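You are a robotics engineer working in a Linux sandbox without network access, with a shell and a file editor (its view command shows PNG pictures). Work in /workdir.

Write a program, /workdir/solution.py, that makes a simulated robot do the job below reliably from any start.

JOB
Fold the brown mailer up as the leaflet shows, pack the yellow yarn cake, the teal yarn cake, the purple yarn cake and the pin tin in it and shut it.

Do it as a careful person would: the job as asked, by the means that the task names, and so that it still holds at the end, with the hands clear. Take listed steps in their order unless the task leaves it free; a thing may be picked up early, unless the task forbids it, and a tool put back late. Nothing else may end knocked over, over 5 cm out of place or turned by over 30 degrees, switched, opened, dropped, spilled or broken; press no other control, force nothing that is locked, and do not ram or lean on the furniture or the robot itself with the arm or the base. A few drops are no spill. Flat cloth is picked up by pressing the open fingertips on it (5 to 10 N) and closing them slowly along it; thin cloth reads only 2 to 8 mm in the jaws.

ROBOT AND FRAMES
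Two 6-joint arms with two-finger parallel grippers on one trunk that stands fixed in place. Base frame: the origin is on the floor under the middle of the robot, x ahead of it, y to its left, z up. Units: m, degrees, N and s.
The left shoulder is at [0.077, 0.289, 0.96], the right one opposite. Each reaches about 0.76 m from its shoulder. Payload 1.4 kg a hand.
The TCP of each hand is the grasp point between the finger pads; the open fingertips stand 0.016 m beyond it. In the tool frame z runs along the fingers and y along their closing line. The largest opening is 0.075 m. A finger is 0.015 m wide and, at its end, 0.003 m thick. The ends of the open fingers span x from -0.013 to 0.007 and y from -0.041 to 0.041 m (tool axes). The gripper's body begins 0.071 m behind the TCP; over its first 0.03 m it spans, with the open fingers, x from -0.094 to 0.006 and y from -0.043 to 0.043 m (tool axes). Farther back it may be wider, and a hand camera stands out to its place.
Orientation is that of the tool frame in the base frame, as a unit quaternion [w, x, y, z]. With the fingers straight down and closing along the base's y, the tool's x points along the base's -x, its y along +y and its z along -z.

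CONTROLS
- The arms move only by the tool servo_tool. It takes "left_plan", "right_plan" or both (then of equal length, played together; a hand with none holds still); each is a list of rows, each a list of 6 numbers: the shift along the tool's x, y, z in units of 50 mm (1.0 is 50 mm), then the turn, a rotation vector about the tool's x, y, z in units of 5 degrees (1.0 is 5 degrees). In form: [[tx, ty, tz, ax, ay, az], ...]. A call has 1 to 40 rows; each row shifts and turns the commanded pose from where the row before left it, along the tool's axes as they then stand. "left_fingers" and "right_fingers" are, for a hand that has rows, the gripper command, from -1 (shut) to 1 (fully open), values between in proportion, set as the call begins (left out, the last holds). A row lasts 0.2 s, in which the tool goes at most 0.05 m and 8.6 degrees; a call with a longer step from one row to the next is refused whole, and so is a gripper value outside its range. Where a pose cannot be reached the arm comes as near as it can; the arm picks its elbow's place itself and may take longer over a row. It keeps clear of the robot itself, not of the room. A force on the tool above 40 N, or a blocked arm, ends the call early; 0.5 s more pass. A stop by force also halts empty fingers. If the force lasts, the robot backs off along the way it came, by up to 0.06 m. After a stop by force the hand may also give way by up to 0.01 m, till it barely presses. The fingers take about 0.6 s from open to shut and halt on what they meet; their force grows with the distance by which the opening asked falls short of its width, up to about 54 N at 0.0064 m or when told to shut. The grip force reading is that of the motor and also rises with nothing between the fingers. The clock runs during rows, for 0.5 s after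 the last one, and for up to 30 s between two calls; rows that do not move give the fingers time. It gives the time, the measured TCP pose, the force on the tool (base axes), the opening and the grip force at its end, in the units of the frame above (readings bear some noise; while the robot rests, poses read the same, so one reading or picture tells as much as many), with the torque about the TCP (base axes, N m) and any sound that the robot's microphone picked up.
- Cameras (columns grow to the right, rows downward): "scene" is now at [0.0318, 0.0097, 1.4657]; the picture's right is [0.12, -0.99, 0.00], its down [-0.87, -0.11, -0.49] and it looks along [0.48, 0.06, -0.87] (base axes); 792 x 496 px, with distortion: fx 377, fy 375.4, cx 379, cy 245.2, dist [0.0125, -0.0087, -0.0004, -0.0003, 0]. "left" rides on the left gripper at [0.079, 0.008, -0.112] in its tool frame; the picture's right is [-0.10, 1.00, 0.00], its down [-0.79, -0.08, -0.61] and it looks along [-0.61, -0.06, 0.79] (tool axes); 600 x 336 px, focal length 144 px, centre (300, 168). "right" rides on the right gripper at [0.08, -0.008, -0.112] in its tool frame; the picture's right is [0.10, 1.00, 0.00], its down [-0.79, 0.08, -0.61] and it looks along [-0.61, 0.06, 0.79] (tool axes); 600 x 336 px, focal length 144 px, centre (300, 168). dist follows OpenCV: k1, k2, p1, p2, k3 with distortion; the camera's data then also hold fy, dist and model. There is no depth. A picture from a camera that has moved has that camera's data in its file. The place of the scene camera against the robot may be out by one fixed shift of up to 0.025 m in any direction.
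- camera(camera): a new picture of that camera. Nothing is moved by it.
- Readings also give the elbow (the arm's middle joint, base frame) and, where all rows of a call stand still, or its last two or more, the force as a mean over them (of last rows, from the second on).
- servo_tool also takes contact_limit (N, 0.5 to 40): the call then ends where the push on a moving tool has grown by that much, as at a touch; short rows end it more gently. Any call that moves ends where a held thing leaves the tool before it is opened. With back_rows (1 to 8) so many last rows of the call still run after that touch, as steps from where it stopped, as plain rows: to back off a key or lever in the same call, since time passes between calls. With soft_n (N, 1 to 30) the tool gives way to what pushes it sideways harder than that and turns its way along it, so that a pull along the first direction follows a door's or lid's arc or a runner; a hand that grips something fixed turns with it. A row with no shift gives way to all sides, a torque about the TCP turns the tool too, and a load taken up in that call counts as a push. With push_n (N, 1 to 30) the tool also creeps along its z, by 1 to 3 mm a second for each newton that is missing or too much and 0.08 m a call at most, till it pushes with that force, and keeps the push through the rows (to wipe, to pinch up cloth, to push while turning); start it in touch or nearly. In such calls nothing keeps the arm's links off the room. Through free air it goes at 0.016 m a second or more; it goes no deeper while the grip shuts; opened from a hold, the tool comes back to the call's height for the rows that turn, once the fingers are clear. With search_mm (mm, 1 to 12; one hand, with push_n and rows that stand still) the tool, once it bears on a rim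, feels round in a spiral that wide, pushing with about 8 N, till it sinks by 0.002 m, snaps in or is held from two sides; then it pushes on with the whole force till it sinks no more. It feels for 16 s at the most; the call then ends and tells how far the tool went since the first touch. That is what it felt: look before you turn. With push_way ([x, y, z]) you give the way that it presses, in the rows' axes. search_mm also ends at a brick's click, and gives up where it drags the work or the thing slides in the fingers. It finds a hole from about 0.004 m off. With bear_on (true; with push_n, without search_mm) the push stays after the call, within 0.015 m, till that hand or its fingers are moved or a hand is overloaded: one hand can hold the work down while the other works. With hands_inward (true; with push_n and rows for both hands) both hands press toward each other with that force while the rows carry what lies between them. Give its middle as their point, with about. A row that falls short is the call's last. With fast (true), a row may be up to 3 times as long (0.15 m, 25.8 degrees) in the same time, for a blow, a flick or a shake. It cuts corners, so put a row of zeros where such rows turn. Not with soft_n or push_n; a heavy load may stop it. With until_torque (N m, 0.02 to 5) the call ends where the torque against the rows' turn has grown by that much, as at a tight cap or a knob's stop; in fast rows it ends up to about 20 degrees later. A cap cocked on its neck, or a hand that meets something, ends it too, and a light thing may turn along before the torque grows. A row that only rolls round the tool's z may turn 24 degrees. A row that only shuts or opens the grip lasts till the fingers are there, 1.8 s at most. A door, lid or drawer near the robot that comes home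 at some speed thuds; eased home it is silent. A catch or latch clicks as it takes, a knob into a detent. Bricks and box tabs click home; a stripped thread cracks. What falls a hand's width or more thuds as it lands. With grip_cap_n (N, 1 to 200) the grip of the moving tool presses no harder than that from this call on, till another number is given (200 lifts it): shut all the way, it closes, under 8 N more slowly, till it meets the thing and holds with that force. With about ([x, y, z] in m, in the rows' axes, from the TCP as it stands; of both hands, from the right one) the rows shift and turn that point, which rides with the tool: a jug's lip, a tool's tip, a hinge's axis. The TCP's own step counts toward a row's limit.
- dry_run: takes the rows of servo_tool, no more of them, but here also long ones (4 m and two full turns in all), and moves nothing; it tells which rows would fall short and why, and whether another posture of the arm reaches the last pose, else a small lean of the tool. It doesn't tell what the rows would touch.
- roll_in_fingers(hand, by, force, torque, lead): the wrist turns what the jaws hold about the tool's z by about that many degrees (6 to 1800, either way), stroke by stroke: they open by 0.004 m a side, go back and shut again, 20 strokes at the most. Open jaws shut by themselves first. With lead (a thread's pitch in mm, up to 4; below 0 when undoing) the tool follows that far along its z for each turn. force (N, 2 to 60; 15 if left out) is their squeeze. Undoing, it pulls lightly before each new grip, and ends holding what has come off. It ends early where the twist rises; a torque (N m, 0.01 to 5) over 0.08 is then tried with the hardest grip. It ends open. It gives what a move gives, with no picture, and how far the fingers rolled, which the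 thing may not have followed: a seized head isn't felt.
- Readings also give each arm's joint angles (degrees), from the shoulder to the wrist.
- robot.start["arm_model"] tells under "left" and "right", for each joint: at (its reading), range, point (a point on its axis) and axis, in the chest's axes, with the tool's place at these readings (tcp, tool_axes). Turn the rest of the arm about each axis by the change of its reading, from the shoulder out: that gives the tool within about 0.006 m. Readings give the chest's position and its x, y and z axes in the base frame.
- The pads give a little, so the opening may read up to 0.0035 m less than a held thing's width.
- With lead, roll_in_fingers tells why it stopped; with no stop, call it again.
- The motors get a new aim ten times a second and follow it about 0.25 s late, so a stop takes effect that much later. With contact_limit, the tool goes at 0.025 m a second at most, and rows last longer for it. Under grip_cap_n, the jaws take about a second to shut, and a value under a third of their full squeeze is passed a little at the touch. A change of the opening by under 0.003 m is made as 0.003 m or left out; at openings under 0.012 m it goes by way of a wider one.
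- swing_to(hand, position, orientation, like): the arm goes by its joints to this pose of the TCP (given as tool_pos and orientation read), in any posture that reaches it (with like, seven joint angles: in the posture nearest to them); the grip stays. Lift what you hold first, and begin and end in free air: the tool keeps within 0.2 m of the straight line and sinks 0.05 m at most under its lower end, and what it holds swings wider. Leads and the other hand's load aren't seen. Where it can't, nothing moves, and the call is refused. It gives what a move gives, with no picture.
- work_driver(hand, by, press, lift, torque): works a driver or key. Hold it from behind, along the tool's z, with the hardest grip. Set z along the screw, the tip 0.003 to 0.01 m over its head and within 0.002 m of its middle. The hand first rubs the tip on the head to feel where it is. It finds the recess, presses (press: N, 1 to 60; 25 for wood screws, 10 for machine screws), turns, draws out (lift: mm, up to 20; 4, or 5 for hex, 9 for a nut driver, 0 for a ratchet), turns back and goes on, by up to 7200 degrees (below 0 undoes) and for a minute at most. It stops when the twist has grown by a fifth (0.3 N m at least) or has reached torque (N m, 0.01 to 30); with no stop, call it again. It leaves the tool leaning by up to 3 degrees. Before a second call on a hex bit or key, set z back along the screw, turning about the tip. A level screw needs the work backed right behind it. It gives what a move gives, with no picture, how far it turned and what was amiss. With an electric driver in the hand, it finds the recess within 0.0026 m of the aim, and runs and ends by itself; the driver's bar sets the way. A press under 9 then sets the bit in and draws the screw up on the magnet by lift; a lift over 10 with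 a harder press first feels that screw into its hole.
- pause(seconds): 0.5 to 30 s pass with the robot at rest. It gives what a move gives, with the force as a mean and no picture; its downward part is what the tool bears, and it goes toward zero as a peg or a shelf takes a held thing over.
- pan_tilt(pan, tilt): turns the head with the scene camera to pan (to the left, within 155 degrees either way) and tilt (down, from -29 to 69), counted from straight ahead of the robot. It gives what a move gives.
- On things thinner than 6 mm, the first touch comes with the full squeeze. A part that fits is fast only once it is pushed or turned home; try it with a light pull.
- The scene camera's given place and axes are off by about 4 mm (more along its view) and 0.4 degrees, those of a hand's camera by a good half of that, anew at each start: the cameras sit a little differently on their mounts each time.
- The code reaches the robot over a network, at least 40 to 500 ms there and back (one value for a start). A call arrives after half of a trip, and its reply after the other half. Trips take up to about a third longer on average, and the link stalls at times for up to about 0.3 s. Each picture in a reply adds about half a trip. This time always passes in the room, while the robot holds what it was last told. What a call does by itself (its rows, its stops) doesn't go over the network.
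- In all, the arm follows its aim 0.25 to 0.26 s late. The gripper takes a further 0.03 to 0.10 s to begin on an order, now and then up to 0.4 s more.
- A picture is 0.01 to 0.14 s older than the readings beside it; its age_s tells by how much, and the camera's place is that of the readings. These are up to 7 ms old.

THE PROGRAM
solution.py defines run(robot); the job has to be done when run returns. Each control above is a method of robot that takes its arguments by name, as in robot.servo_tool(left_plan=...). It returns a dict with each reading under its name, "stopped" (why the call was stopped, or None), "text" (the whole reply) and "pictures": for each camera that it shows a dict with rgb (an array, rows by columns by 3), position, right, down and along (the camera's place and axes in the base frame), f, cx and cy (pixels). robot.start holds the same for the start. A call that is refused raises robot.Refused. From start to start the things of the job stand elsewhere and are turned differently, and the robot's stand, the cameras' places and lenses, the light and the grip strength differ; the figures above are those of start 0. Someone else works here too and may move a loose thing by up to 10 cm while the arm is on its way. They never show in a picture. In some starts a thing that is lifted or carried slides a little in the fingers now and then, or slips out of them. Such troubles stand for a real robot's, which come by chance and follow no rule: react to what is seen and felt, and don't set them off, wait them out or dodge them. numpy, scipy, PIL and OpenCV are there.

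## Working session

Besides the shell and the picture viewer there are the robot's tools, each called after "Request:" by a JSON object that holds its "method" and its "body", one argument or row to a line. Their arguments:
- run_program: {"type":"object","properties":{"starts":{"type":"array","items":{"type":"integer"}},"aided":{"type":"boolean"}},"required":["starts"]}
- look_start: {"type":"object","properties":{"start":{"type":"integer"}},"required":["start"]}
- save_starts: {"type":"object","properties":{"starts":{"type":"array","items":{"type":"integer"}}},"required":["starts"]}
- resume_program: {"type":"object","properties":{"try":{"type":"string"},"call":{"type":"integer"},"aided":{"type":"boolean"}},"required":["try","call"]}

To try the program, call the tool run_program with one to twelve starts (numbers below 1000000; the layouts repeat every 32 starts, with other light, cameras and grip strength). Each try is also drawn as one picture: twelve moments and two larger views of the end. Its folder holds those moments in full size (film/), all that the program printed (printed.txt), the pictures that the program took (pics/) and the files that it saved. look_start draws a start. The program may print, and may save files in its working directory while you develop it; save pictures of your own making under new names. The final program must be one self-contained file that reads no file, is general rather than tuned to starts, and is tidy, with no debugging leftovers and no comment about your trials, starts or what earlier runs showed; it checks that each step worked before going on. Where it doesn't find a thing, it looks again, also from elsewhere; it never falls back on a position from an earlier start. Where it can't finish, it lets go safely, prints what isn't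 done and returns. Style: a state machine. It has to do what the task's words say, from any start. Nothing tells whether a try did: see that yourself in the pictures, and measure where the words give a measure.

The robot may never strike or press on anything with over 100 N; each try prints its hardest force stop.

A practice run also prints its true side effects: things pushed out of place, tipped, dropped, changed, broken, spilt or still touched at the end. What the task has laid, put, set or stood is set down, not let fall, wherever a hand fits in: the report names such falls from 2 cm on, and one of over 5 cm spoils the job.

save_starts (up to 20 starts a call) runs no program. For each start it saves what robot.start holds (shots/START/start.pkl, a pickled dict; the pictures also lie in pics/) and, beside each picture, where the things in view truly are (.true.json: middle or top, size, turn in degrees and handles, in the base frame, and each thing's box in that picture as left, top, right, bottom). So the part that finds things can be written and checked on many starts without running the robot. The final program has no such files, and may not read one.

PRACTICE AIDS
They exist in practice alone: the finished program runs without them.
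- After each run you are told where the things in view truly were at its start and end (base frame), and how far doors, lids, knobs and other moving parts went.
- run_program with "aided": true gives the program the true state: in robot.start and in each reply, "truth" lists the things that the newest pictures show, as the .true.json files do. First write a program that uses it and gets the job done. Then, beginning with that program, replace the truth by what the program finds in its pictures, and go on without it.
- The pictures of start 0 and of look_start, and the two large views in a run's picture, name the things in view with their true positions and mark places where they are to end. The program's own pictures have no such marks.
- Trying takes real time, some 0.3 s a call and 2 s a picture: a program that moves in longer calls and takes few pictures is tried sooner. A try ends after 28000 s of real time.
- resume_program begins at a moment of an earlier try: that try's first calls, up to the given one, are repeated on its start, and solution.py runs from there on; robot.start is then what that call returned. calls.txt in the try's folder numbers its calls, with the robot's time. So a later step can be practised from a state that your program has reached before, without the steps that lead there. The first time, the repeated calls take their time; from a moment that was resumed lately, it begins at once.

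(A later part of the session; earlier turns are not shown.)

```bash
cd /workdir; ls; wc -l src/*.py dev/*.py; cat solution.py
```

```text
dev
pics
runs
shots
solution.py
src
start0
  174 src/a_base.py
  241 src/b_vision.py
  179 src/c_motion.py
   93 src/d_hands.py
   45 src/e_table.py
  250 src/f_fold.py
   37 src/g_pack.py
   96 src/h_lid.py
   88 dev/ck.py
  108 dev/dv.py
   15 dev/geo.py
    9 dev/k0.py
   15 dev/k1.py
   15 dev/k2.py
  108 dev/lib.py
  141 dev/model.py
   22 dev/mont.py
   18 dev/rect.py
   15 dev/t1.py
   23 dev/t2.py
   21 dev/t3.py
   40 dev/t4.py
   14 dev/t5.py
   43 dev/t6.py
   12 dev/t7.py
 1822 total
exec(open('/workdir/dev/dv.py').read())
@dev
def run(robot,box):
    rig=resume(robot,box,79,516);relocate(rig)

    turn_tuck(rig,'left');let_go(rig,'left',STRADDLE);A(rig,'','left');relocate(rig)
    roll_tuck(rig,'left')
    let_go(rig,'right')
    work(rig,'right',(vec(-60,-190,60),stance('right',15,90,75)),step=30);A(rig,'','right')
    lower_lid(rig,'left')
```

```bash
cd /workdir; cat src/a_base.py src/b_vision.py
```

```text
"""Fold the brown mailer as its leaflet shows, pack three yarn cakes and the pin tin, shut it.

Lengths are in millimetres and angles in degrees unless a name says otherwise.  The box frame
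has its origin on the table under the middle of the mailer's floor, x towards the lid, y to the left.
"""
import re

import cv2
import numpy as np
from scipy.spatial.transform import Rotation

HANDS = ("left", "right")
SIDE = {"left": 1, "right": -1}
RAD = np.pi / 180
DOWN = np.diag([-1.0, 1.0, -1.0])


class Failure(Exception):
    """A step did not work and could not be made good."""


# ---------------------------------------------------------------- geometry

def vec(*values):
    return np.array(values, float)


def unit(v):
    return np.asarray(v, float) / np.linalg.norm(v)


def turn(rotvec):
    """Rotation matrix of a rotation vector in degrees."""
    return cv2.Rodrigues(np.asarray(rotvec, float) * RAD)[0]


def rotvec(matrix):
    return Rotation.from_matrix(matrix).as_rotvec() / RAD


def rx(angle):
    return turn((angle, 0, 0))


def ry(angle):
    return turn((0, angle, 0))


def rz(angle):
    return turn((0, 0, angle))


def wrap(angle):
    return (angle + 180) % 360 - 180


def blend(a, b, share):
    """The pose that lies this share of the way from pose a to pose b."""
    return a[0] + (b[0] - a[0]) * share, a[1] @ turn(rotvec(a[1].T @ b[1]) * share)


# ---------------------------------------------------------------- arm kinematics

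JOINT_POINTS = vec((60, 300, 960), (80, 300, 960), (80, 300, 1224), (325, 300, 1284),
                   (399, 300, 1323.5), (434.3, 300, 1284), (565.3, 300, 1240))
JOINT_ZERO = vec(0, 0, 90, 0, 90, 0)
JOINT_LOW = vec(-145, -85, 30, -84, 8, -114)
JOINT_HIGH = vec(170, 115, 172, 84, 172, 114)
JOINT_AXES = {s: vec((0, 0, -s), (0, 1, 0), (0, 1, 0), (0, 1, 0), (0, 0, s), (-s, 0, 0)) for s in (1, -1)}
LINK_WAYS = np.array([unit(JOINT_POINTS[j + 1] - JOINT_POINTS[j]) for j in (1, 2, 3)])
EXACT_ARM = np.zeros(15)
TIP = vec(0, 0, 16)  # the end of the shut fingers in the tool frame


def chain(hand, joints, errors=EXACT_ARM):
    """Tool place, tool axes, joint places and joint axes.

    errors holds the joints' offsets (6), the mount's shift and turn (6) and the links' stretch (3).
    """
    points = JOINT_POINTS.copy()
    points[2:5] += np.cumsum(LINK_WAYS * errors[12:15, None], axis=0)
    points[5:] += points[4] - JOINT_POINTS[4]
    points[:, 1] *= SIDE[hand]
    axes = JOINT_AXES[SIDE[hand]]
    angles = joints + errors[:6] - JOINT_ZERO
    frame = turn(errors[9:12])
    shift = points[0] - frame @ points[0] + errors[6:9]
    places, ways = np.empty((6, 3)), np.empty((6, 3))
    for j in range(6):
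        places[j], ways[j] = frame @ points[j] + shift, frame @ axes[j]
        frame = frame @ turn(axes[j] * angles[j])
        shift = places[j] - frame @ points[j]
    return frame @ points[6] + shift, frame @ vec((0, 0, 1), (0, 1, 0), (-1, 0, 0)), places, ways


def jacobian(point, places, ways):
    """Shift (mm) and turn (degrees) of a point on the tool for a degree of each joint."""
    return np.vstack([np.cross(ways, point - places).T * RAD, ways.T])


def solve_arm(hand, pose, seed=None, errors=EXACT_ARM):
    """Joint angles for a pose of the fingertips, and by how much they miss it (the place counts most)."""
    place, axes = pose
    if seed is None:
        bearing = np.arctan2(SIDE[hand] * place[1] - 300, place[0] - 60) / RAD
        seed = vec(-bearing, 45, 90, 45, 90, 0)
    joints, weight = seed.copy(), vec(1, 1, 1, 0.7, 0.7, 0.7)
    for _ in range(40):
        at, frame, places, ways = chain(hand, joints, errors)
        at = at + frame @ TIP
        miss = np.r_[place - at, rotvec(axes @ frame.T)] * weight
        slope = jacobian(at, places, ways) * weight[:, None]
        pull = slope.T @ miss
        slope[:, ((joints <= JOINT_LOW) & (pull < 0)) | ((joints >= JOINT_HIGH) & (pull > 0))] = 0
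        step = np.linalg.solve(slope.T @ slope + 0.002 * np.eye(6), slope.T @ miss)
        if np.abs(step).max() < 0.003:
            break
        joints = np.clip(joints + step * min(1, 20 / np.abs(step).max()), JOINT_LOW, JOINT_HIGH)
    return joints, np.linalg.norm(miss)


# ---------------------------------------------------------------- the mailer

CARD = 3.0


def build_panels():
    """Each panel of the flat blank: its parent, its crease (point and axis) and its outline."""
    def whole(half):
        return half + [(x, -y) for x, y in half[::-1]]

    table = {
        "floor": (None, (0, 0), (0, 1), whole([(-54, 98.2), (54, 98.2)])),
        "front": ("floor", (-54, 0), (0, 1),
                  whole([(-97.5, 2), (-100, 7.5), (-106.5, 10.5), (-106.5, 95), (-54, 95)])),
        "back": ("floor", (54, 0), (0, -1), whole([(54, 95), (107, 95)])),
        "lid": ("back", (107, 0), (0, -1), whole([(107, 87.2), (211.5, 87.2)])),
        "tuck": ("lid", (211.5, 0), (0, -1), whole([(211.5, 82), (238, 82), (248, 79.3), (255.3, 72), (258, 62)])),
    }
    ear = [(57, 95), (57, 140), (61, 144), (90, 144), (102.5, 122), (105, 95)]
    tabbed = [(51.5, 158.1), (48.5, 208.5), (38, 208.5), (37, 212), (19, 212), (18, 208.5)]
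    wing = [(109, 87.2), (111, 97), (120, 109), (135, 122), (155, 131), (191, 131), (205, 87.2)]
    for hand, s in SIDE.items():
        for name, parent, crease, outline in (
                ("outer", "floor", 98.2, [(-54, 98.2), (-54, 151.3), (54, 151.3), (54, 98.2)]),
                ("rim", hand + " outer", 151.3, [(-51.5, 151.3), (-51.5, 158.1), (51.5, 158.1), (51.5, 151.3)]),
                ("inner", hand + " rim", 158.1, tabbed + [(-x, y) for x, y in tabbed[::-1]]),
                ("front ear", "front", 95, [(-x, y) for x, y in ear]),
                ("back ear", "back", 95, ear),
                ("wing", "lid", 87.2, wing)):
            table[f"{hand} {name}"] = (parent, (0, s * crease), (s, 0), [(x, s * y) for x, y in outline])
    return {name: (parent, vec(*point, CARD / 2), vec(*axis, 0), vec(*outline))
            for name, (parent, point, axis, outline) in table.items()}


PANELS = build_panels()
CREASES = [name for name in PANELS if name != "floor"]


def panel_frames(angles):
    """For each panel, the turn and shift that take it from the flat blank to its folded place."""
    frames = {"floor": (np.eye(3), np.zeros(3))}
    for name in CREASES:
        parent, point, axis, _ = PANELS[name]
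        frame, shift = frames[parent]
        fold = frame @ turn(axis * angles.get(name, 0))
        frames[name] = fold, shift + frame @ point - fold @ point
    return frames


def on_panel(angles, name, x, y, z=CARD / 2):
    """Where a point of the flat blank lies in the box frame when the creases stand at these angles."""
    frame, shift = panel_frames(angles)[name]
    return frame @ vec(x, y, z) + shift


# ---------------------------------------------------------------- pictures

class View:
    """A picture with its camera's lens, and the camera's place as the robot reads it."""

    def __init__(self, name, data):
        self.name = name
        self.rgb = np.asarray(data["rgb"], np.float32)
        self.height, self.width = self.rgb.shape[:2]
        self.focal = vec(data["f"], data.get("fy", data["f"]))
        self.centre = vec(data["cx"], data["cy"])
        self.dist = np.array(data.get("dist", np.zeros(5)), float)
        left, _, right = np.linalg.svd(np.array([data["right"], data["down"], data["along"]]).T)
        self.read_pose = np.array(data["position"]) * 1000, left @ right

    def project(self, points, pose):
        local = (points - pose[0]) @ pose[1]
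        depth = np.maximum(local[..., 2], 1.0)
        x, y = local[..., 0] / depth, local[..., 1] / depth
        if self.dist.any():
            k1, k2, p1, p2, k3 = self.dist
            r2 = np.minimum(x * x + y * y, 2.5)
            gain = 1 + r2 * (k1 + r2 * (k2 + r2 * k3))
            x, y = (x * gain + 2 * p1 * x * y + p2 * (r2 + 2 * x * x),
                    y * gain + p1 * (r2 + 2 * y * y) + 2 * p2 * x * y)
        return np.stack([x, y], -1) * self.focal + self.centre

    def inside(self, pixels, margin=4):
        return np.all((pixels > margin) & (pixels < vec(self.width, self.height) - 1 - margin), axis=-1)


def sample(image, pixels):
    """The image's values at these (fractional) pixels."""
    flat = pixels.reshape(-1, 2).astype(np.float32)
    grid = np.concatenate([flat, np.zeros((256 - len(flat) % 256, 2), np.float32)]).reshape(-1, 256, 2)
    values = cv2.remap(image, grid[..., 0], grid[..., 1], cv2.INTER_LINEAR, borderMode=cv2.BORDER_REPLICATE)
    return values.reshape(-1, *image.shape[2:])[:len(flat)].reshape(*pixels.shape[:-1], *image.shape[2:])


def warmth(rgb):
    return np.log((rgb[..., 0] + 4) / (rgb[..., 2] + 4))


def edge_samples(spacing=5.0):
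    """Points along the panels' edges, in pairs (lower and upper face), with panel numbers and directions."""
    panel, points, ways = [], [], []
    for number, (_, _, _, outline) in enumerate(PANELS.values()):
        for a, b in zip(outline, np.roll(outline, -1, 0)):
            length = np.linalg.norm(b - a)
            count = round(length / spacing) if length > 7 else 0
            for i in range(count):
                for z in (0, CARD):
                    panel.append(number)
                    points.append((*(a + (b - a) * (i + 0.5) / count), z))
                    ways.append((*(b - a) / length, 0))
    return np.array(panel), np.array(points), np.array(ways)


EDGE_PANEL, EDGE_POINTS, EDGE_WAYS = edge_samples()


def folded(frames, panel, points):
    turns = np.array([frames[name][0] for name in PANELS])
    shifts = np.array([frames[name][1] for name in PANELS])
    return np.einsum("nij,nj->ni", turns[panel], points) + shifts[panel]


def clip_near(points, pose, near=10.0):
    """The part of a polygon that lies in front of the camera."""
    depth = (points - pose[0]) @ pose[1][:, 2] - near
    if depth.min() >= 0:
        return points
    kept = []
    for a, b, da, db in zip(points, np.roll(points, -1, 0), depth, np.roll(depth, -1)):
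        if da >= 0:
            kept.append(a)
        if (da >= 0) != (db >= 0):
            kept.append(a + (b - a) * da / (da - db))
    return np.array(kept)


def draw_mailer(view, pose, frames, zoom):
    mask = np.zeros((view.height * zoom, view.width * zoom), np.uint8)
    for name, (frame, shift) in frames.items():
        outline = PANELS[name][3]
        low, high = (np.c_[outline, np.full(len(outline), z)] @ frame.T + shift for z in (0, CARD))
        sides = [np.array([low[i - 1], low[i], high[i], high[i - 1]]) for i in range(len(outline))]
        for face in [low, high] + sides:
            face = clip_near(face, pose)
            if len(face):
                pixels = (view.project(face, pose) + 0.5) * zoom - 0.5
                cv2.fillPoly(mask, [np.round(pixels * 8).astype(np.int32)], 1, shift=3)
    return mask


def silhouette(view, pose, frames, zoom=3):
    """Numbers of the edge samples on the mailer's outline in this view, their pixels and outward normals."""
    mask = draw_mailer(view, pose, frames, zoom)
    points = folded(frames, EDGE_PANEL, EDGE_POINTS)
    pixels = view.project(points, pose)
    along = view.project(folded(frames, EDGE_PANEL, EDGE_POINTS + 0.1 * EDGE_WAYS), pose) - pixels
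    normals = along[:, ::-1] * (1, -1) / (np.linalg.norm(along, axis=1)[:, None] + 1e-12)

    def covered(reach):
        return sample(mask, (pixels + reach * normals + 0.5) * zoom - 0.5) > 0

    ahead, behind = (~(covered(0.8 * s) | covered(1.5 * s) | covered(3 * s)) & covered(-2 * s) for s in (1, -1))
    normals[behind] *= -1
    keep = (ahead | behind) & view.inside(pixels) & ((points - pose[0]) @ pose[1][:, 2] > 20)
    both = keep[::2] & keep[1::2]
    upper_out = np.sum((pixels[1::2] - pixels[::2]) * normals[::2], axis=1) > 0
    keep[::2] &= ~(both & upper_out)
    keep[1::2] &= ~(both & ~upper_out)
    return np.nonzero(keep)[0], pixels[keep], normals[keep]


def find_edges(view, pixels, normals, reach):
    """How far along each normal brown card gives way to a paler ground, and where it does so at all."""
    steps = np.arange(-reach - 3, reach + 3.01, 0.5)
    line = pixels[:, None] + steps[None, :, None] * normals[:, None]
    across = (normals[:, ::-1] * (-1, 1))[:, None]
    colour = sum(sample(view.rgb, line + k * across) for k in (-1, 0, 1)) / 3
    inner = (colour[:, :-12] + colour[:, 1:-11] + colour[:, 2:-10]) / 3
    outer = (colour[:, 12:] + colour[:, 11:-1] + colour[:, 10:-2]) / 3
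    steps, blue = steps[6:-6], colour[..., 2]
    likely = (warmth(inner) - warmth(outer) > 0.2) & (outer[..., 2] > 1.15 * inner[..., 2]) & (inner.sum(-1) > 60)
    rise = (blue[:, 7:-5] + blue[:, 8:-4] - blue[:, 5:-7] - blue[:, 4:-8]) / (outer[..., 2] + 1)
    score = np.where(likely, rise, 0) * np.exp(-0.5 * (steps / reach) ** 2)
    best, rows = score.argmax(1), np.arange(len(pixels))
    found = (score[rows, best] > 0.15) & (best > 0) & (best < len(steps) - 1)
    best = np.clip(best, 1, len(steps) - 2)
    a, b, c = rise[rows, best - 1], rise[rows, best], rise[rows, best + 1]
    return steps[best] + 0.5 * np.clip(0.5 * (a - c) / np.minimum(a - 2 * b + c, -1e-6), -1, 1), found


# ---------------------------------------------------------------- what the robot believes

def state_layout():
    """Where each unknown sits in the state vector, and its spread at the outset."""
    arm = [1.4] * 6 + [6] * 3 + [0.7] * 3 + [1.5] * 3
    lens = [2.2] * 3 + [0.3] * 3
    blocks = [("left", arm), ("right", arm), ("left camera", lens), ("right camera", lens),
              ("scene camera", [13] * 3 + [0.4] * 3), ("box", [100, 100, 30]), ("table", [3]),
              ("creases", [0.01] * len(CREASES)), ("jitter", [0.5] * 3 + [0.1] * 3)]
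    where, spread = {}, []
    for name, values in blocks:
        where[name] = np.arange(len(spread), len(spread) + len(values))
        spread += values
    return where, np.array(spread, float)


WHERE, SPREAD = state_layout()


class Belief:
    """A Kalman filter over the arms' and cameras' errors, the mailer's place and its creases' angles."""

    def __init__(self):
        self.state = np.zeros(len(SPREAD))
        self.state[WHERE["table"]] = 720
        self.cover = np.diag(SPREAD ** 2)

    def __getitem__(self, name):
        return self.state[WHERE[name]]

    def reset(self, index, value, spread):
        self.cover[index, :] = self.cover[:, index] = 0
        self.cover[index, index] = np.square(spread)
        self.state[index] = value

    def loosen_box(self, shift, angle):
        self.cover[WHERE["box"], WHERE["box"]] += vec(shift, shift, angle) ** 2

    def expect(self, angles, spread):
        for name, angle in angles.items():
            self.reset(WHERE["creases"][CREASES.index(name)], angle, spread)

    def angles(self, state=None):
        return dict(zip(CREASES, (self.state if state is None else state)[WHERE["creases"]]))

    def box(self, state=None):
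        state = self.state if state is None else state
        x, y, yaw = state[WHERE["box"]]
        return vec(x, y, state[WHERE["table"]][0]), rz(yaw)

    def camera(self, view, state=None):
        """The camera's true pose in the base frame."""
        state = self.state if state is None else state
        lens = state[WHERE[view.name + " camera"]]
        place, axes = view.read_pose
        if view.name in HANDS:
            read_place, read_axes = view.read_tool
            at, frame = chain(view.name, view.joints, state[WHERE[view.name]])[:2]
            place = at + frame @ (read_axes.T @ (place - read_place) + lens[:3])
            axes = frame @ turn(lens[3:]) @ read_axes.T @ axes
        else:
            place, axes = place + lens[:3], turn(lens[3:]) @ axes
        jitter = state[WHERE["jitter"]]
        return place + jitter[:3], turn(jitter[3:]) @ axes

    def camera_on_box(self, view, state=None):
        (place, axes), (origin, frame) = self.camera(view, state), self.box(state)
        return frame.T @ (place - origin), frame.T @ axes

    def pixels(self, view, index, state):
        points = folded(panel_frames(self.angles(state)), EDGE_PANEL[index], EDGE_POINTS[index])
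        return view.project(points, self.camera_on_box(view, state))

    def involved(self, view):
        names = [view.name + " camera", "box", "table", "creases", "jitter"] + [view.name] * (view.name in HANDS)
        return np.concatenate([WHERE[name] for name in names])

    def update(self, view, reaches=(12, 8, 5, 3, 2.5), noise=0.6):
        """Fit the mailer's outline in the view; gives the share of the outline that was found."""
        self.reset(WHERE["jitter"], 0, SPREAD[WHERE["jitter"]] * (1 if view.name in HANDS else 0.1))
        state, certainty = self.state.copy(), np.linalg.inv(self.cover)
        for reach in reaches:
            index, pixels, normals = silhouette(view, self.camera_on_box(view, state), panel_frames(self.angles(state)))
            if len(index) < 10:
                return 0.0
            offsets, found = find_edges(view, pixels, normals, reach)
            if found.sum() < 10:
                return 0.0
            index, targets, normals = index[found], (pixels + offsets[:, None] * normals)[found], normals[found]

            def misses(trial):
                return np.sum((self.pixels(view, index, trial) - targets) * normals, axis=1)

            miss, slope = misses(state), np.zeros((len(index), len(state)))
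            for i in self.involved(view):
                slope[:, i] = (misses(state + 0.01 * np.eye(len(state))[i]) - miss) / 0.01
            for _ in range(4):
                weight = 1 / (1 + (miss / (reach / 4)) ** 2) / max(noise, reach / 4) ** 2
                total = (slope.T * weight) @ slope + certainty
                state = state - np.linalg.solve(total, slope.T @ (weight * miss) + certainty @ (state - self.state))
                miss = misses(state)
        self.state, self.cover = state, np.linalg.inv(total)
        self.last = dict(targets=targets, miss=miss, index=index, of=len(found))
        return np.sum(np.abs(miss) < 1.2) / len(found)
```

```bash
cd /workdir; cat src/c_motion.py src/d_hands.py src/e_table.py
```

```text
# ---------------------------------------------------------------- moving the arms

FRICTION = vec(0.42, 0.22, 0.3, 0.72, 0.7, 0.77)       # how far each joint rests behind its command when idle
GEAR_LOSS = 0.15                                       # and how much farther for each degree of strain
WEIGHT = vec(0, 36, 26, 4.3, 4.3, 0)                   # what each joint carries (N)
SAG = vec(0, 0.014, 0.055, 0.05, 0.14, 0)              # the share of it that the motors do not make up for
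MOST_STRAIN, MOST_LAG = 15.0, 100.0                    # an arm that lags much more counts as blocked
BACKLASH = vec(0.2, 0.06, 0.02, 0.07, 0.1, 0.06)       # how far each link rests behind its motor
STIFFNESS = vec(80, 80, 80, 10, 10, 10) * 1000 * RAD   # N mm for a degree


def matrix_of(quaternion):
    return Rotation.from_quat(np.roll(quaternion, -1)).as_matrix()


def wrench(push=()):
    return np.r_[push, np.zeros(6)][:6]


def friction(hand, joints, strain):
    """For each joint, the dead band about its command and the sag under the arm's weight (degrees)."""
    _, frame, places, ways = chain(hand, joints)
    levers = jacobian(places[5] + 50 * frame[:, 2], places, ways)[2] / RAD
    levers[1] = 0.6 * levers[1] + 0.4 * jacobian((places[2] + places[3]) / 2, places, ways)[2, 1] / RAD
    carried = WEIGHT * levers / STIFFNESS
    return FRICTION + GEAR_LOSS * np.abs(carried + strain), SAG * carried


class Rig:
    """The robot, driven in true coordinates: it makes up for the arms' errors and their joints' friction."""

    def __init__(self, robot):
        self.robot = robot
        self.belief = Belief()
        self.reading = robot.start
        self.clicks = 0
        self.command = {hand: self.read_joints(hand) for hand in HANDS}
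        self.way = {hand: np.zeros(6) for hand in HANDS}
        self.strain = {hand: np.zeros(6) for hand in HANDS}
        self.goal = {hand: None for hand in HANDS}
        self.push = {hand: np.zeros(6) for hand in HANDS}

    def read_tool(self, hand):
        return np.array(self.reading[hand + "_tool_pos"]) * 1000, matrix_of(self.reading[hand + "_orientation"])

    def read_joints(self, hand):
        """The joint readings, sharpened with the finer reading of the tool's place."""
        joints = np.delete(np.array(self.reading[hand + "_joint angles"], float), 2)
        at, _, places, ways = chain(hand, joints)
        slope = jacobian(at, places, ways)[:3]
        return joints + slope.T @ np.linalg.solve(slope @ slope.T + 8 * np.eye(3), self.read_tool(hand)[0] - at)

    def joints(self, hand):
        return self.read_joints(hand) - BACKLASH * self.way[hand]

    def tip(self, hand):
        """The true pose of the point midway between the fingers' ends."""
        place, axes = chain(hand, self.joints(hand), self.belief[hand])[:2]
        return place + axes @ TIP, axes

    def width(self, hand):
        return self.reading[hand + "_width"] * 1000

    def force(self, hand):
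        return np.array(self.reading[hand + "_ft_force"])

    def solve(self, hand, pose, seed=None):
        return solve_arm(hand, pose, seed, self.belief[hand])

    def view(self, name):
        view = View(name, self.robot.camera(camera=name)["pictures"][name])
        if name in HANDS:
            view.read_tool, view.joints = self.read_tool(name), self.joints(name)
        return view

    def fill(self, commands):
        """The commands with further rows put in wherever a step would be too long."""
        rows = {hand: [self.command[hand]] for hand in commands}
        for targets in zip(*commands.values()):
            steps = [(chain(hand, rows[hand][-1]), chain(hand, target)) for hand, target in zip(commands, targets)]
            parts = int(np.ceil(max(max(np.linalg.norm(b[0] - a[0]) / 42, np.linalg.norm(rotvec(a[1].T @ b[1])) / 7.6, 1)
                                    for a, b in steps)))
            for hand, target in zip(commands, targets):
                rows[hand] += list(np.linspace(rows[hand][-1], target, parts + 1)[1:])
        return rows

    def send(self, commands, openings=None, carrying=False, **options):
        """Play rows of commanded joint angles, as many for each hand; tells whether all of them were played."""
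        options.update({hand + "_fingers": float(np.clip(width / 37.5 - 1, -1, 1)) for hand, width in (openings or {}).items()})
        for _ in range(12):
            rows = self.fill(commands)
            for hand in rows:
                poses = [chain(hand, joints)[:2] for joints in rows[hand][:41]]
                options[hand + "_plan"] = [np.r_[a[1].T @ (b[0] - a[0]) / 50, rotvec(a[1].T @ b[1]) / 5].tolist()
                                           for a, b in zip(poses, poses[1:])]
            self.reading = self.robot.servo_tool(**options)
            self.clicks += self.reading["text"].count("click")
            stop, played = self.reading["stopped"] or "", len(poses) - 1
            if stop or "out of reach" in self.reading["text"]:
                self.command.update({hand: self.read_joints(hand) for hand in rows})
                if carrying or "left the tool" not in stop:
                    return False
                played = int(re.search(r"row (\d+)|$", stop)[1] or played) - 1
            else:
                self.command.update({hand: rows[hand][played] for hand in rows})
            commands = {hand: rows[hand][played + 1:] for hand in rows}
            if not any(commands.values()):
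                return True
        return False

    def lead(self, hand, aims):
        """Commands under which the joints, for all their friction, follow the aims and push as asked."""
        now, way, before, rows = self.joints(hand), self.way[hand], self.strain[hand], []
        for *pose, push in aims:
            joints, miss = self.solve(hand, pose, now)
            if miss > 7:
                raise Failure(f"the {hand} hand cannot reach {np.round(pose[0])}")
            _, _, places, ways = chain(hand, joints)
            slope = jacobian(pose[0], places, ways)
            strain = slope.T @ (push / vec(RAD, RAD, RAD, 1, 1, 1)) / STIFFNESS
            strain /= max(1, np.abs(strain).max() / MOST_STRAIN, np.linalg.norm(slope[:3] @ strain) / MOST_LAG)
            way = np.clip(way + (joints - now + strain - before) / 0.2, -1, 1)
            band, sag = friction(hand, joints, strain)
            rows.append(joints + (BACKLASH + band) * way + sag + strain)
            now, before = joints, strain
        self.way[hand], self.strain[hand] = way, before
        return rows

    def move(self, paths, openings=None, step=12.0, hold=2, least=1, **options):
        """Take the fingertips through aims (as many for each hand), at most step mm to a row.

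        An aim is a place, tool axes and, if the hand is to push there, a force or a wrench.
        """
        aims = {}
        for hand, path in paths.items():
            aims[hand] = [(*(self.goal[hand] or self.tip(hand)), self.push[hand])]
            aims[hand] += [(*aim[:2], wrench(*aim[2:])) for aim in (path if isinstance(path, list) else [path])]
        rows = {hand: [] for hand in aims}
        for pairs in zip(*(zip(path, path[1:]) for path in aims.values())):
            parts = int(np.ceil(max(max(np.linalg.norm(b[0] - a[0]) / step, least,
                                        np.linalg.norm(rotvec(a[1].T @ b[1])) / min(7, step / 2.5)) for a, b in pairs)))
            for hand, (a, b) in zip(aims, pairs):
                rows[hand] += [(*blend(a, b, k), a[2] + (b[2] - a[2]) * k) for k in np.arange(1, parts + 1) / parts]
        commands = {hand: self.lead(hand, rows[hand]) for hand in aims}
        for hand in aims:
            commands[hand] += commands[hand][-1:] * hold
            self.goal[hand], self.push[hand] = rows[hand][-1][:2], rows[hand][-1][2]
        return self.send(commands, openings, **options)

    def load(self, hand):
        """The force with which the fingertips push, from how far the joints have given way."""
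        _, _, places, ways = chain(hand, self.joints(hand))
        band, sag = friction(hand, self.joints(hand), self.strain[hand])
        slope = jacobian(self.tip(hand)[0], places, ways)[:3].T / RAD / (STIFFNESS * band)[:, None]
        strain = (self.command[hand] - self.read_joints(hand) - sag) / band - 0.8 * self.way[hand]
        return np.linalg.lstsq(slope, strain, rcond=None)[0]

    def settle(self, hands, tolerance=1.0, tries=4):
        """Nudge the joints until the fingertips are on their goals."""
        for _ in range(tries):
            commands = {}
            for hand in hands:
                place, axes = self.tip(hand)
                miss = np.r_[self.goal[hand][0] - place, rotvec(self.goal[hand][1] @ axes.T)]
                if np.linalg.norm(miss[:3]) < tolerance:
                    continue
                slope = jacobian(place, *chain(hand, self.joints(hand))[2:]) * vec(1, 1, 1, .3, .3, .3)[:, None]
                miss[3:] *= 0.3
                step = np.linalg.solve(slope.T @ slope + 0.02 * np.eye(6), slope.T @ miss)
                way = np.clip(self.way[hand] + step / 0.1, -1, 1)
                band = friction(hand, self.joints(hand), self.strain[hand])[0]
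                command = self.command[hand] + step + (band + BACKLASH) * (way - self.way[hand]) * 0.9
                commands[hand], self.way[hand] = [command] * 2, way
            if not commands:
                return True
            self.send(commands)
        return False


# ---------------------------------------------------------------- handling card

UP = vec(0, 0, 1)


def stance(hand, lean=0, toward=0, heading=0):
    """Tool axes in the box frame.

    The hand leans towards the robot (toward = 0) or its own side (90).  The fingers close from left
    to right (heading = 0) or from front to back (90, their broad side turned to the other hand).
    """
    mirror = np.diag([1.0, -SIDE[hand], 1.0])
    return mirror @ rz(toward) @ ry(-lean) @ rz(heading - toward) @ mirror @ DOWN


def sided(hand, x, y, z):
    """A point or direction in the box frame, its y counted towards the hand's own side."""
    return vec(x, SIDE[hand] * y, z)


def touching(point, normal, axes, opening=0, finger=None):
    """The pose in which a fingertip just touches a surface at this point.

    Of open fingers it is the one that lies in the direction given as finger.
    """
    x, y, _ = axes.T @ normal
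    if finger is None:
        return point + normal * (6.5 * abs(x) + 3 * abs(y)), axes
    closing = axes[:, 1] * np.sign(axes[:, 1] @ finger)
    return point + normal * (6.5 * abs(x) + 1.5 * abs(y)) - closing * (opening / 2 + 1.5), axes


def placed(rig, aims):
    """Aims in the box frame, turned into the base frame."""
    origin, frame = rig.belief.box()
    return [(origin + frame @ place, frame @ axes, (wrench(*push).reshape(2, 3) @ frame.T).ravel())
            for place, axes, *push in (aims if isinstance(aims, list) else [aims])]


def work(rig, hand, aims, opening=None, **options):
    """Move one hand through aims given in the box frame."""
    return rig.move({hand: placed(rig, aims)}, None if opening is None else {hand: opening}, **options)


def spring(stiffness, angle, rest=0):
    """The torque (N mm) with which a crease resists at this angle: it yields beyond some ten degrees."""
    return stiffness * max(0, min(angle - rest, 0.42 * angle + 6))


def above(pose, height):
    return pose[0] + UP * height, pose[1]


def hold_down(rig, hand, x, y, axes, force=18):
    """Pin the card to the table with the shut fingertips."""
    pose = touching(sided(hand, x, y, CARD), UP, axes)
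    work(rig, hand, above(pose, 25), 0, step=30)
    work(rig, hand, above(pose, 1), step=8, hold=1)
    work(rig, hand, (*pose, -force * UP), least=4)
    return pose


def pry(rig, hand, crease, outward, length, axes, tilt=30):
    """Raise a flat flap a little: one finger pins the card behind its crease, the other levers its edge up.

    Tells whether the edge stayed on the finger.
    """
    hinge, span = np.cross(outward, UP), length + 14
    level, wide = -132 / span, min(75, span + 8)
    corner = UP * 6.5 * abs(axes[2, 0])
    closing = axes[:, 1] * np.sign(axes[:, 1] @ outward)

    def aim(height, angle, opening, down=0, inward=0, share=0):
        lever, behind = turn(hinge * angle), 16 if opening > span else 14
        place = crease + UP * (CARD + height) - outward * behind + lever @ (corner + closing * opening / 2)
        return place, lever @ axes, np.r_[-down * UP - inward * outward, np.cross(outward * span * share / 2, down * UP)]

    work(rig, hand, aim(30, level, wide), wide, step=30)
    work(rig, hand, aim(6, level, wide), step=8)
    rig.settle([hand], 1, 3)
    work(rig, hand, [aim(0, level, wide, 4), aim(0, level, wide, 7)], step=3)
    press = 22 if length > 45 else 13
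    work(rig, hand, aim(0, level, span, press, 2.5, 0.6), 0, least=4, hold=6, grip_cap_n=1 + 0.3 * press)
    print('  w', round(rig.width(hand)-length, 1), rig.load(hand), end=' ')
    if rig.width(hand) > length - 3:
        work(rig, hand, aim(0, level + 2, span, press, 2.5, 1), least=3, hold=0)
        work(rig, hand, aim(0, tilt, span, press, 2.5, 1), step=10, hold=6)
    held = rig.width(hand)
    print(round(held-length, 1), rig.load(hand), rig.reading[hand+'_finger_force'], end=' ')
    work(rig, hand, aim(25, tilt - 5, span), held + 4, step=10, grip_cap_n=200)
    return held > length - 8


# ---------------------------------------------------------------- making room

def upright(rig, hand, places, heading=0):
    """The most upright tool axes in which the hand reaches all these places with ease."""
    for lean in range(0, 46, 5):
        axes = rz(heading) @ ry(-lean) @ DOWN
        arms = [rig.solve(hand, (place, axes)) for place in places]
        if all(miss < 1 and joints[2] > 45 for joints, miss in arms):
            return axes
    return None


def carry(rig, hand, source, target, height=10):
    axes = upright(rig, hand, [source + UP * 8, target + UP * 8, source + UP * 60, target + UP * 60])
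    rig.move({hand: (source + UP * 70, axes)}, {hand: 72}, step=30)
    rig.move({hand: (source + UP * 9, axes)}, step=10)
    rig.move({hand: (source + UP * 9, axes)}, {hand: 0}, hold=6, grip_cap_n=6)
    width = rig.width(hand)
    rig.move({hand: [(source + UP * (9 + height), axes), (target + UP * (9 + height), axes)]}, step=20)
    rig.move({hand: (target + UP * 8, axes)}, step=5)
    rig.move({hand: (target + UP * 8, axes)}, {hand: 60}, hold=3)
    rig.move({hand: (target + UP * 70, axes)}, step=20, grip_cap_n=200)
    return width


def slide(rig, grips, target, lean=None):
    """Press both hands on the flat blank at these points of it, and take it to the target (x, y, yaw)."""
    start, table = rig.belief["box"].copy(), rig.belief["table"][0]
    poses = [start + (target - start) * share for share in np.linspace(0, 1, 5)]
    paths = {}
    for hand, grip in grips.items():
        places = [vec(x, y, table + CARD) + rz(yaw) @ vec(*grip, 0) for x, y, yaw in poses]
        axes = upright(rig, hand, places) if lean is None else rz(start[2]) @ stance(hand, lean, 90, 90)
        paths[hand] = [touching(place, UP, axes) for place in places]
    press, drag = -7 * UP, dict.fromkeys(HANDS, 5.0)
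    rig.move({hand: above(paths[hand][0], 70) for hand in HANDS}, dict.fromkeys(HANDS, 0), step=30)
    rig.move({hand: [above(paths[hand][0], 1), (*paths[hand][0], press)] for hand in HANDS}, step=10, least=3, hold=0)
    for i in range(1, len(poses)):
        ways = {hand: unit(paths[hand][i][0] - paths[hand][i - 1][0]) for hand in HANDS}
        rig.move({hand: (*paths[hand][i], press + drag[hand] * ways[hand]) for hand in HANDS}, step=10, least=2, hold=0)
        for hand in HANDS:
            drag[hand] = np.clip(drag[hand] + (rig.goal[hand][0] - rig.tip(hand)[0]) @ ways[hand] / 8, 1, 12)
    rig.move({hand: [rig.tip(hand), above(rig.tip(hand), 70)] for hand in HANDS}, step=20, least=2, hold=0)
```

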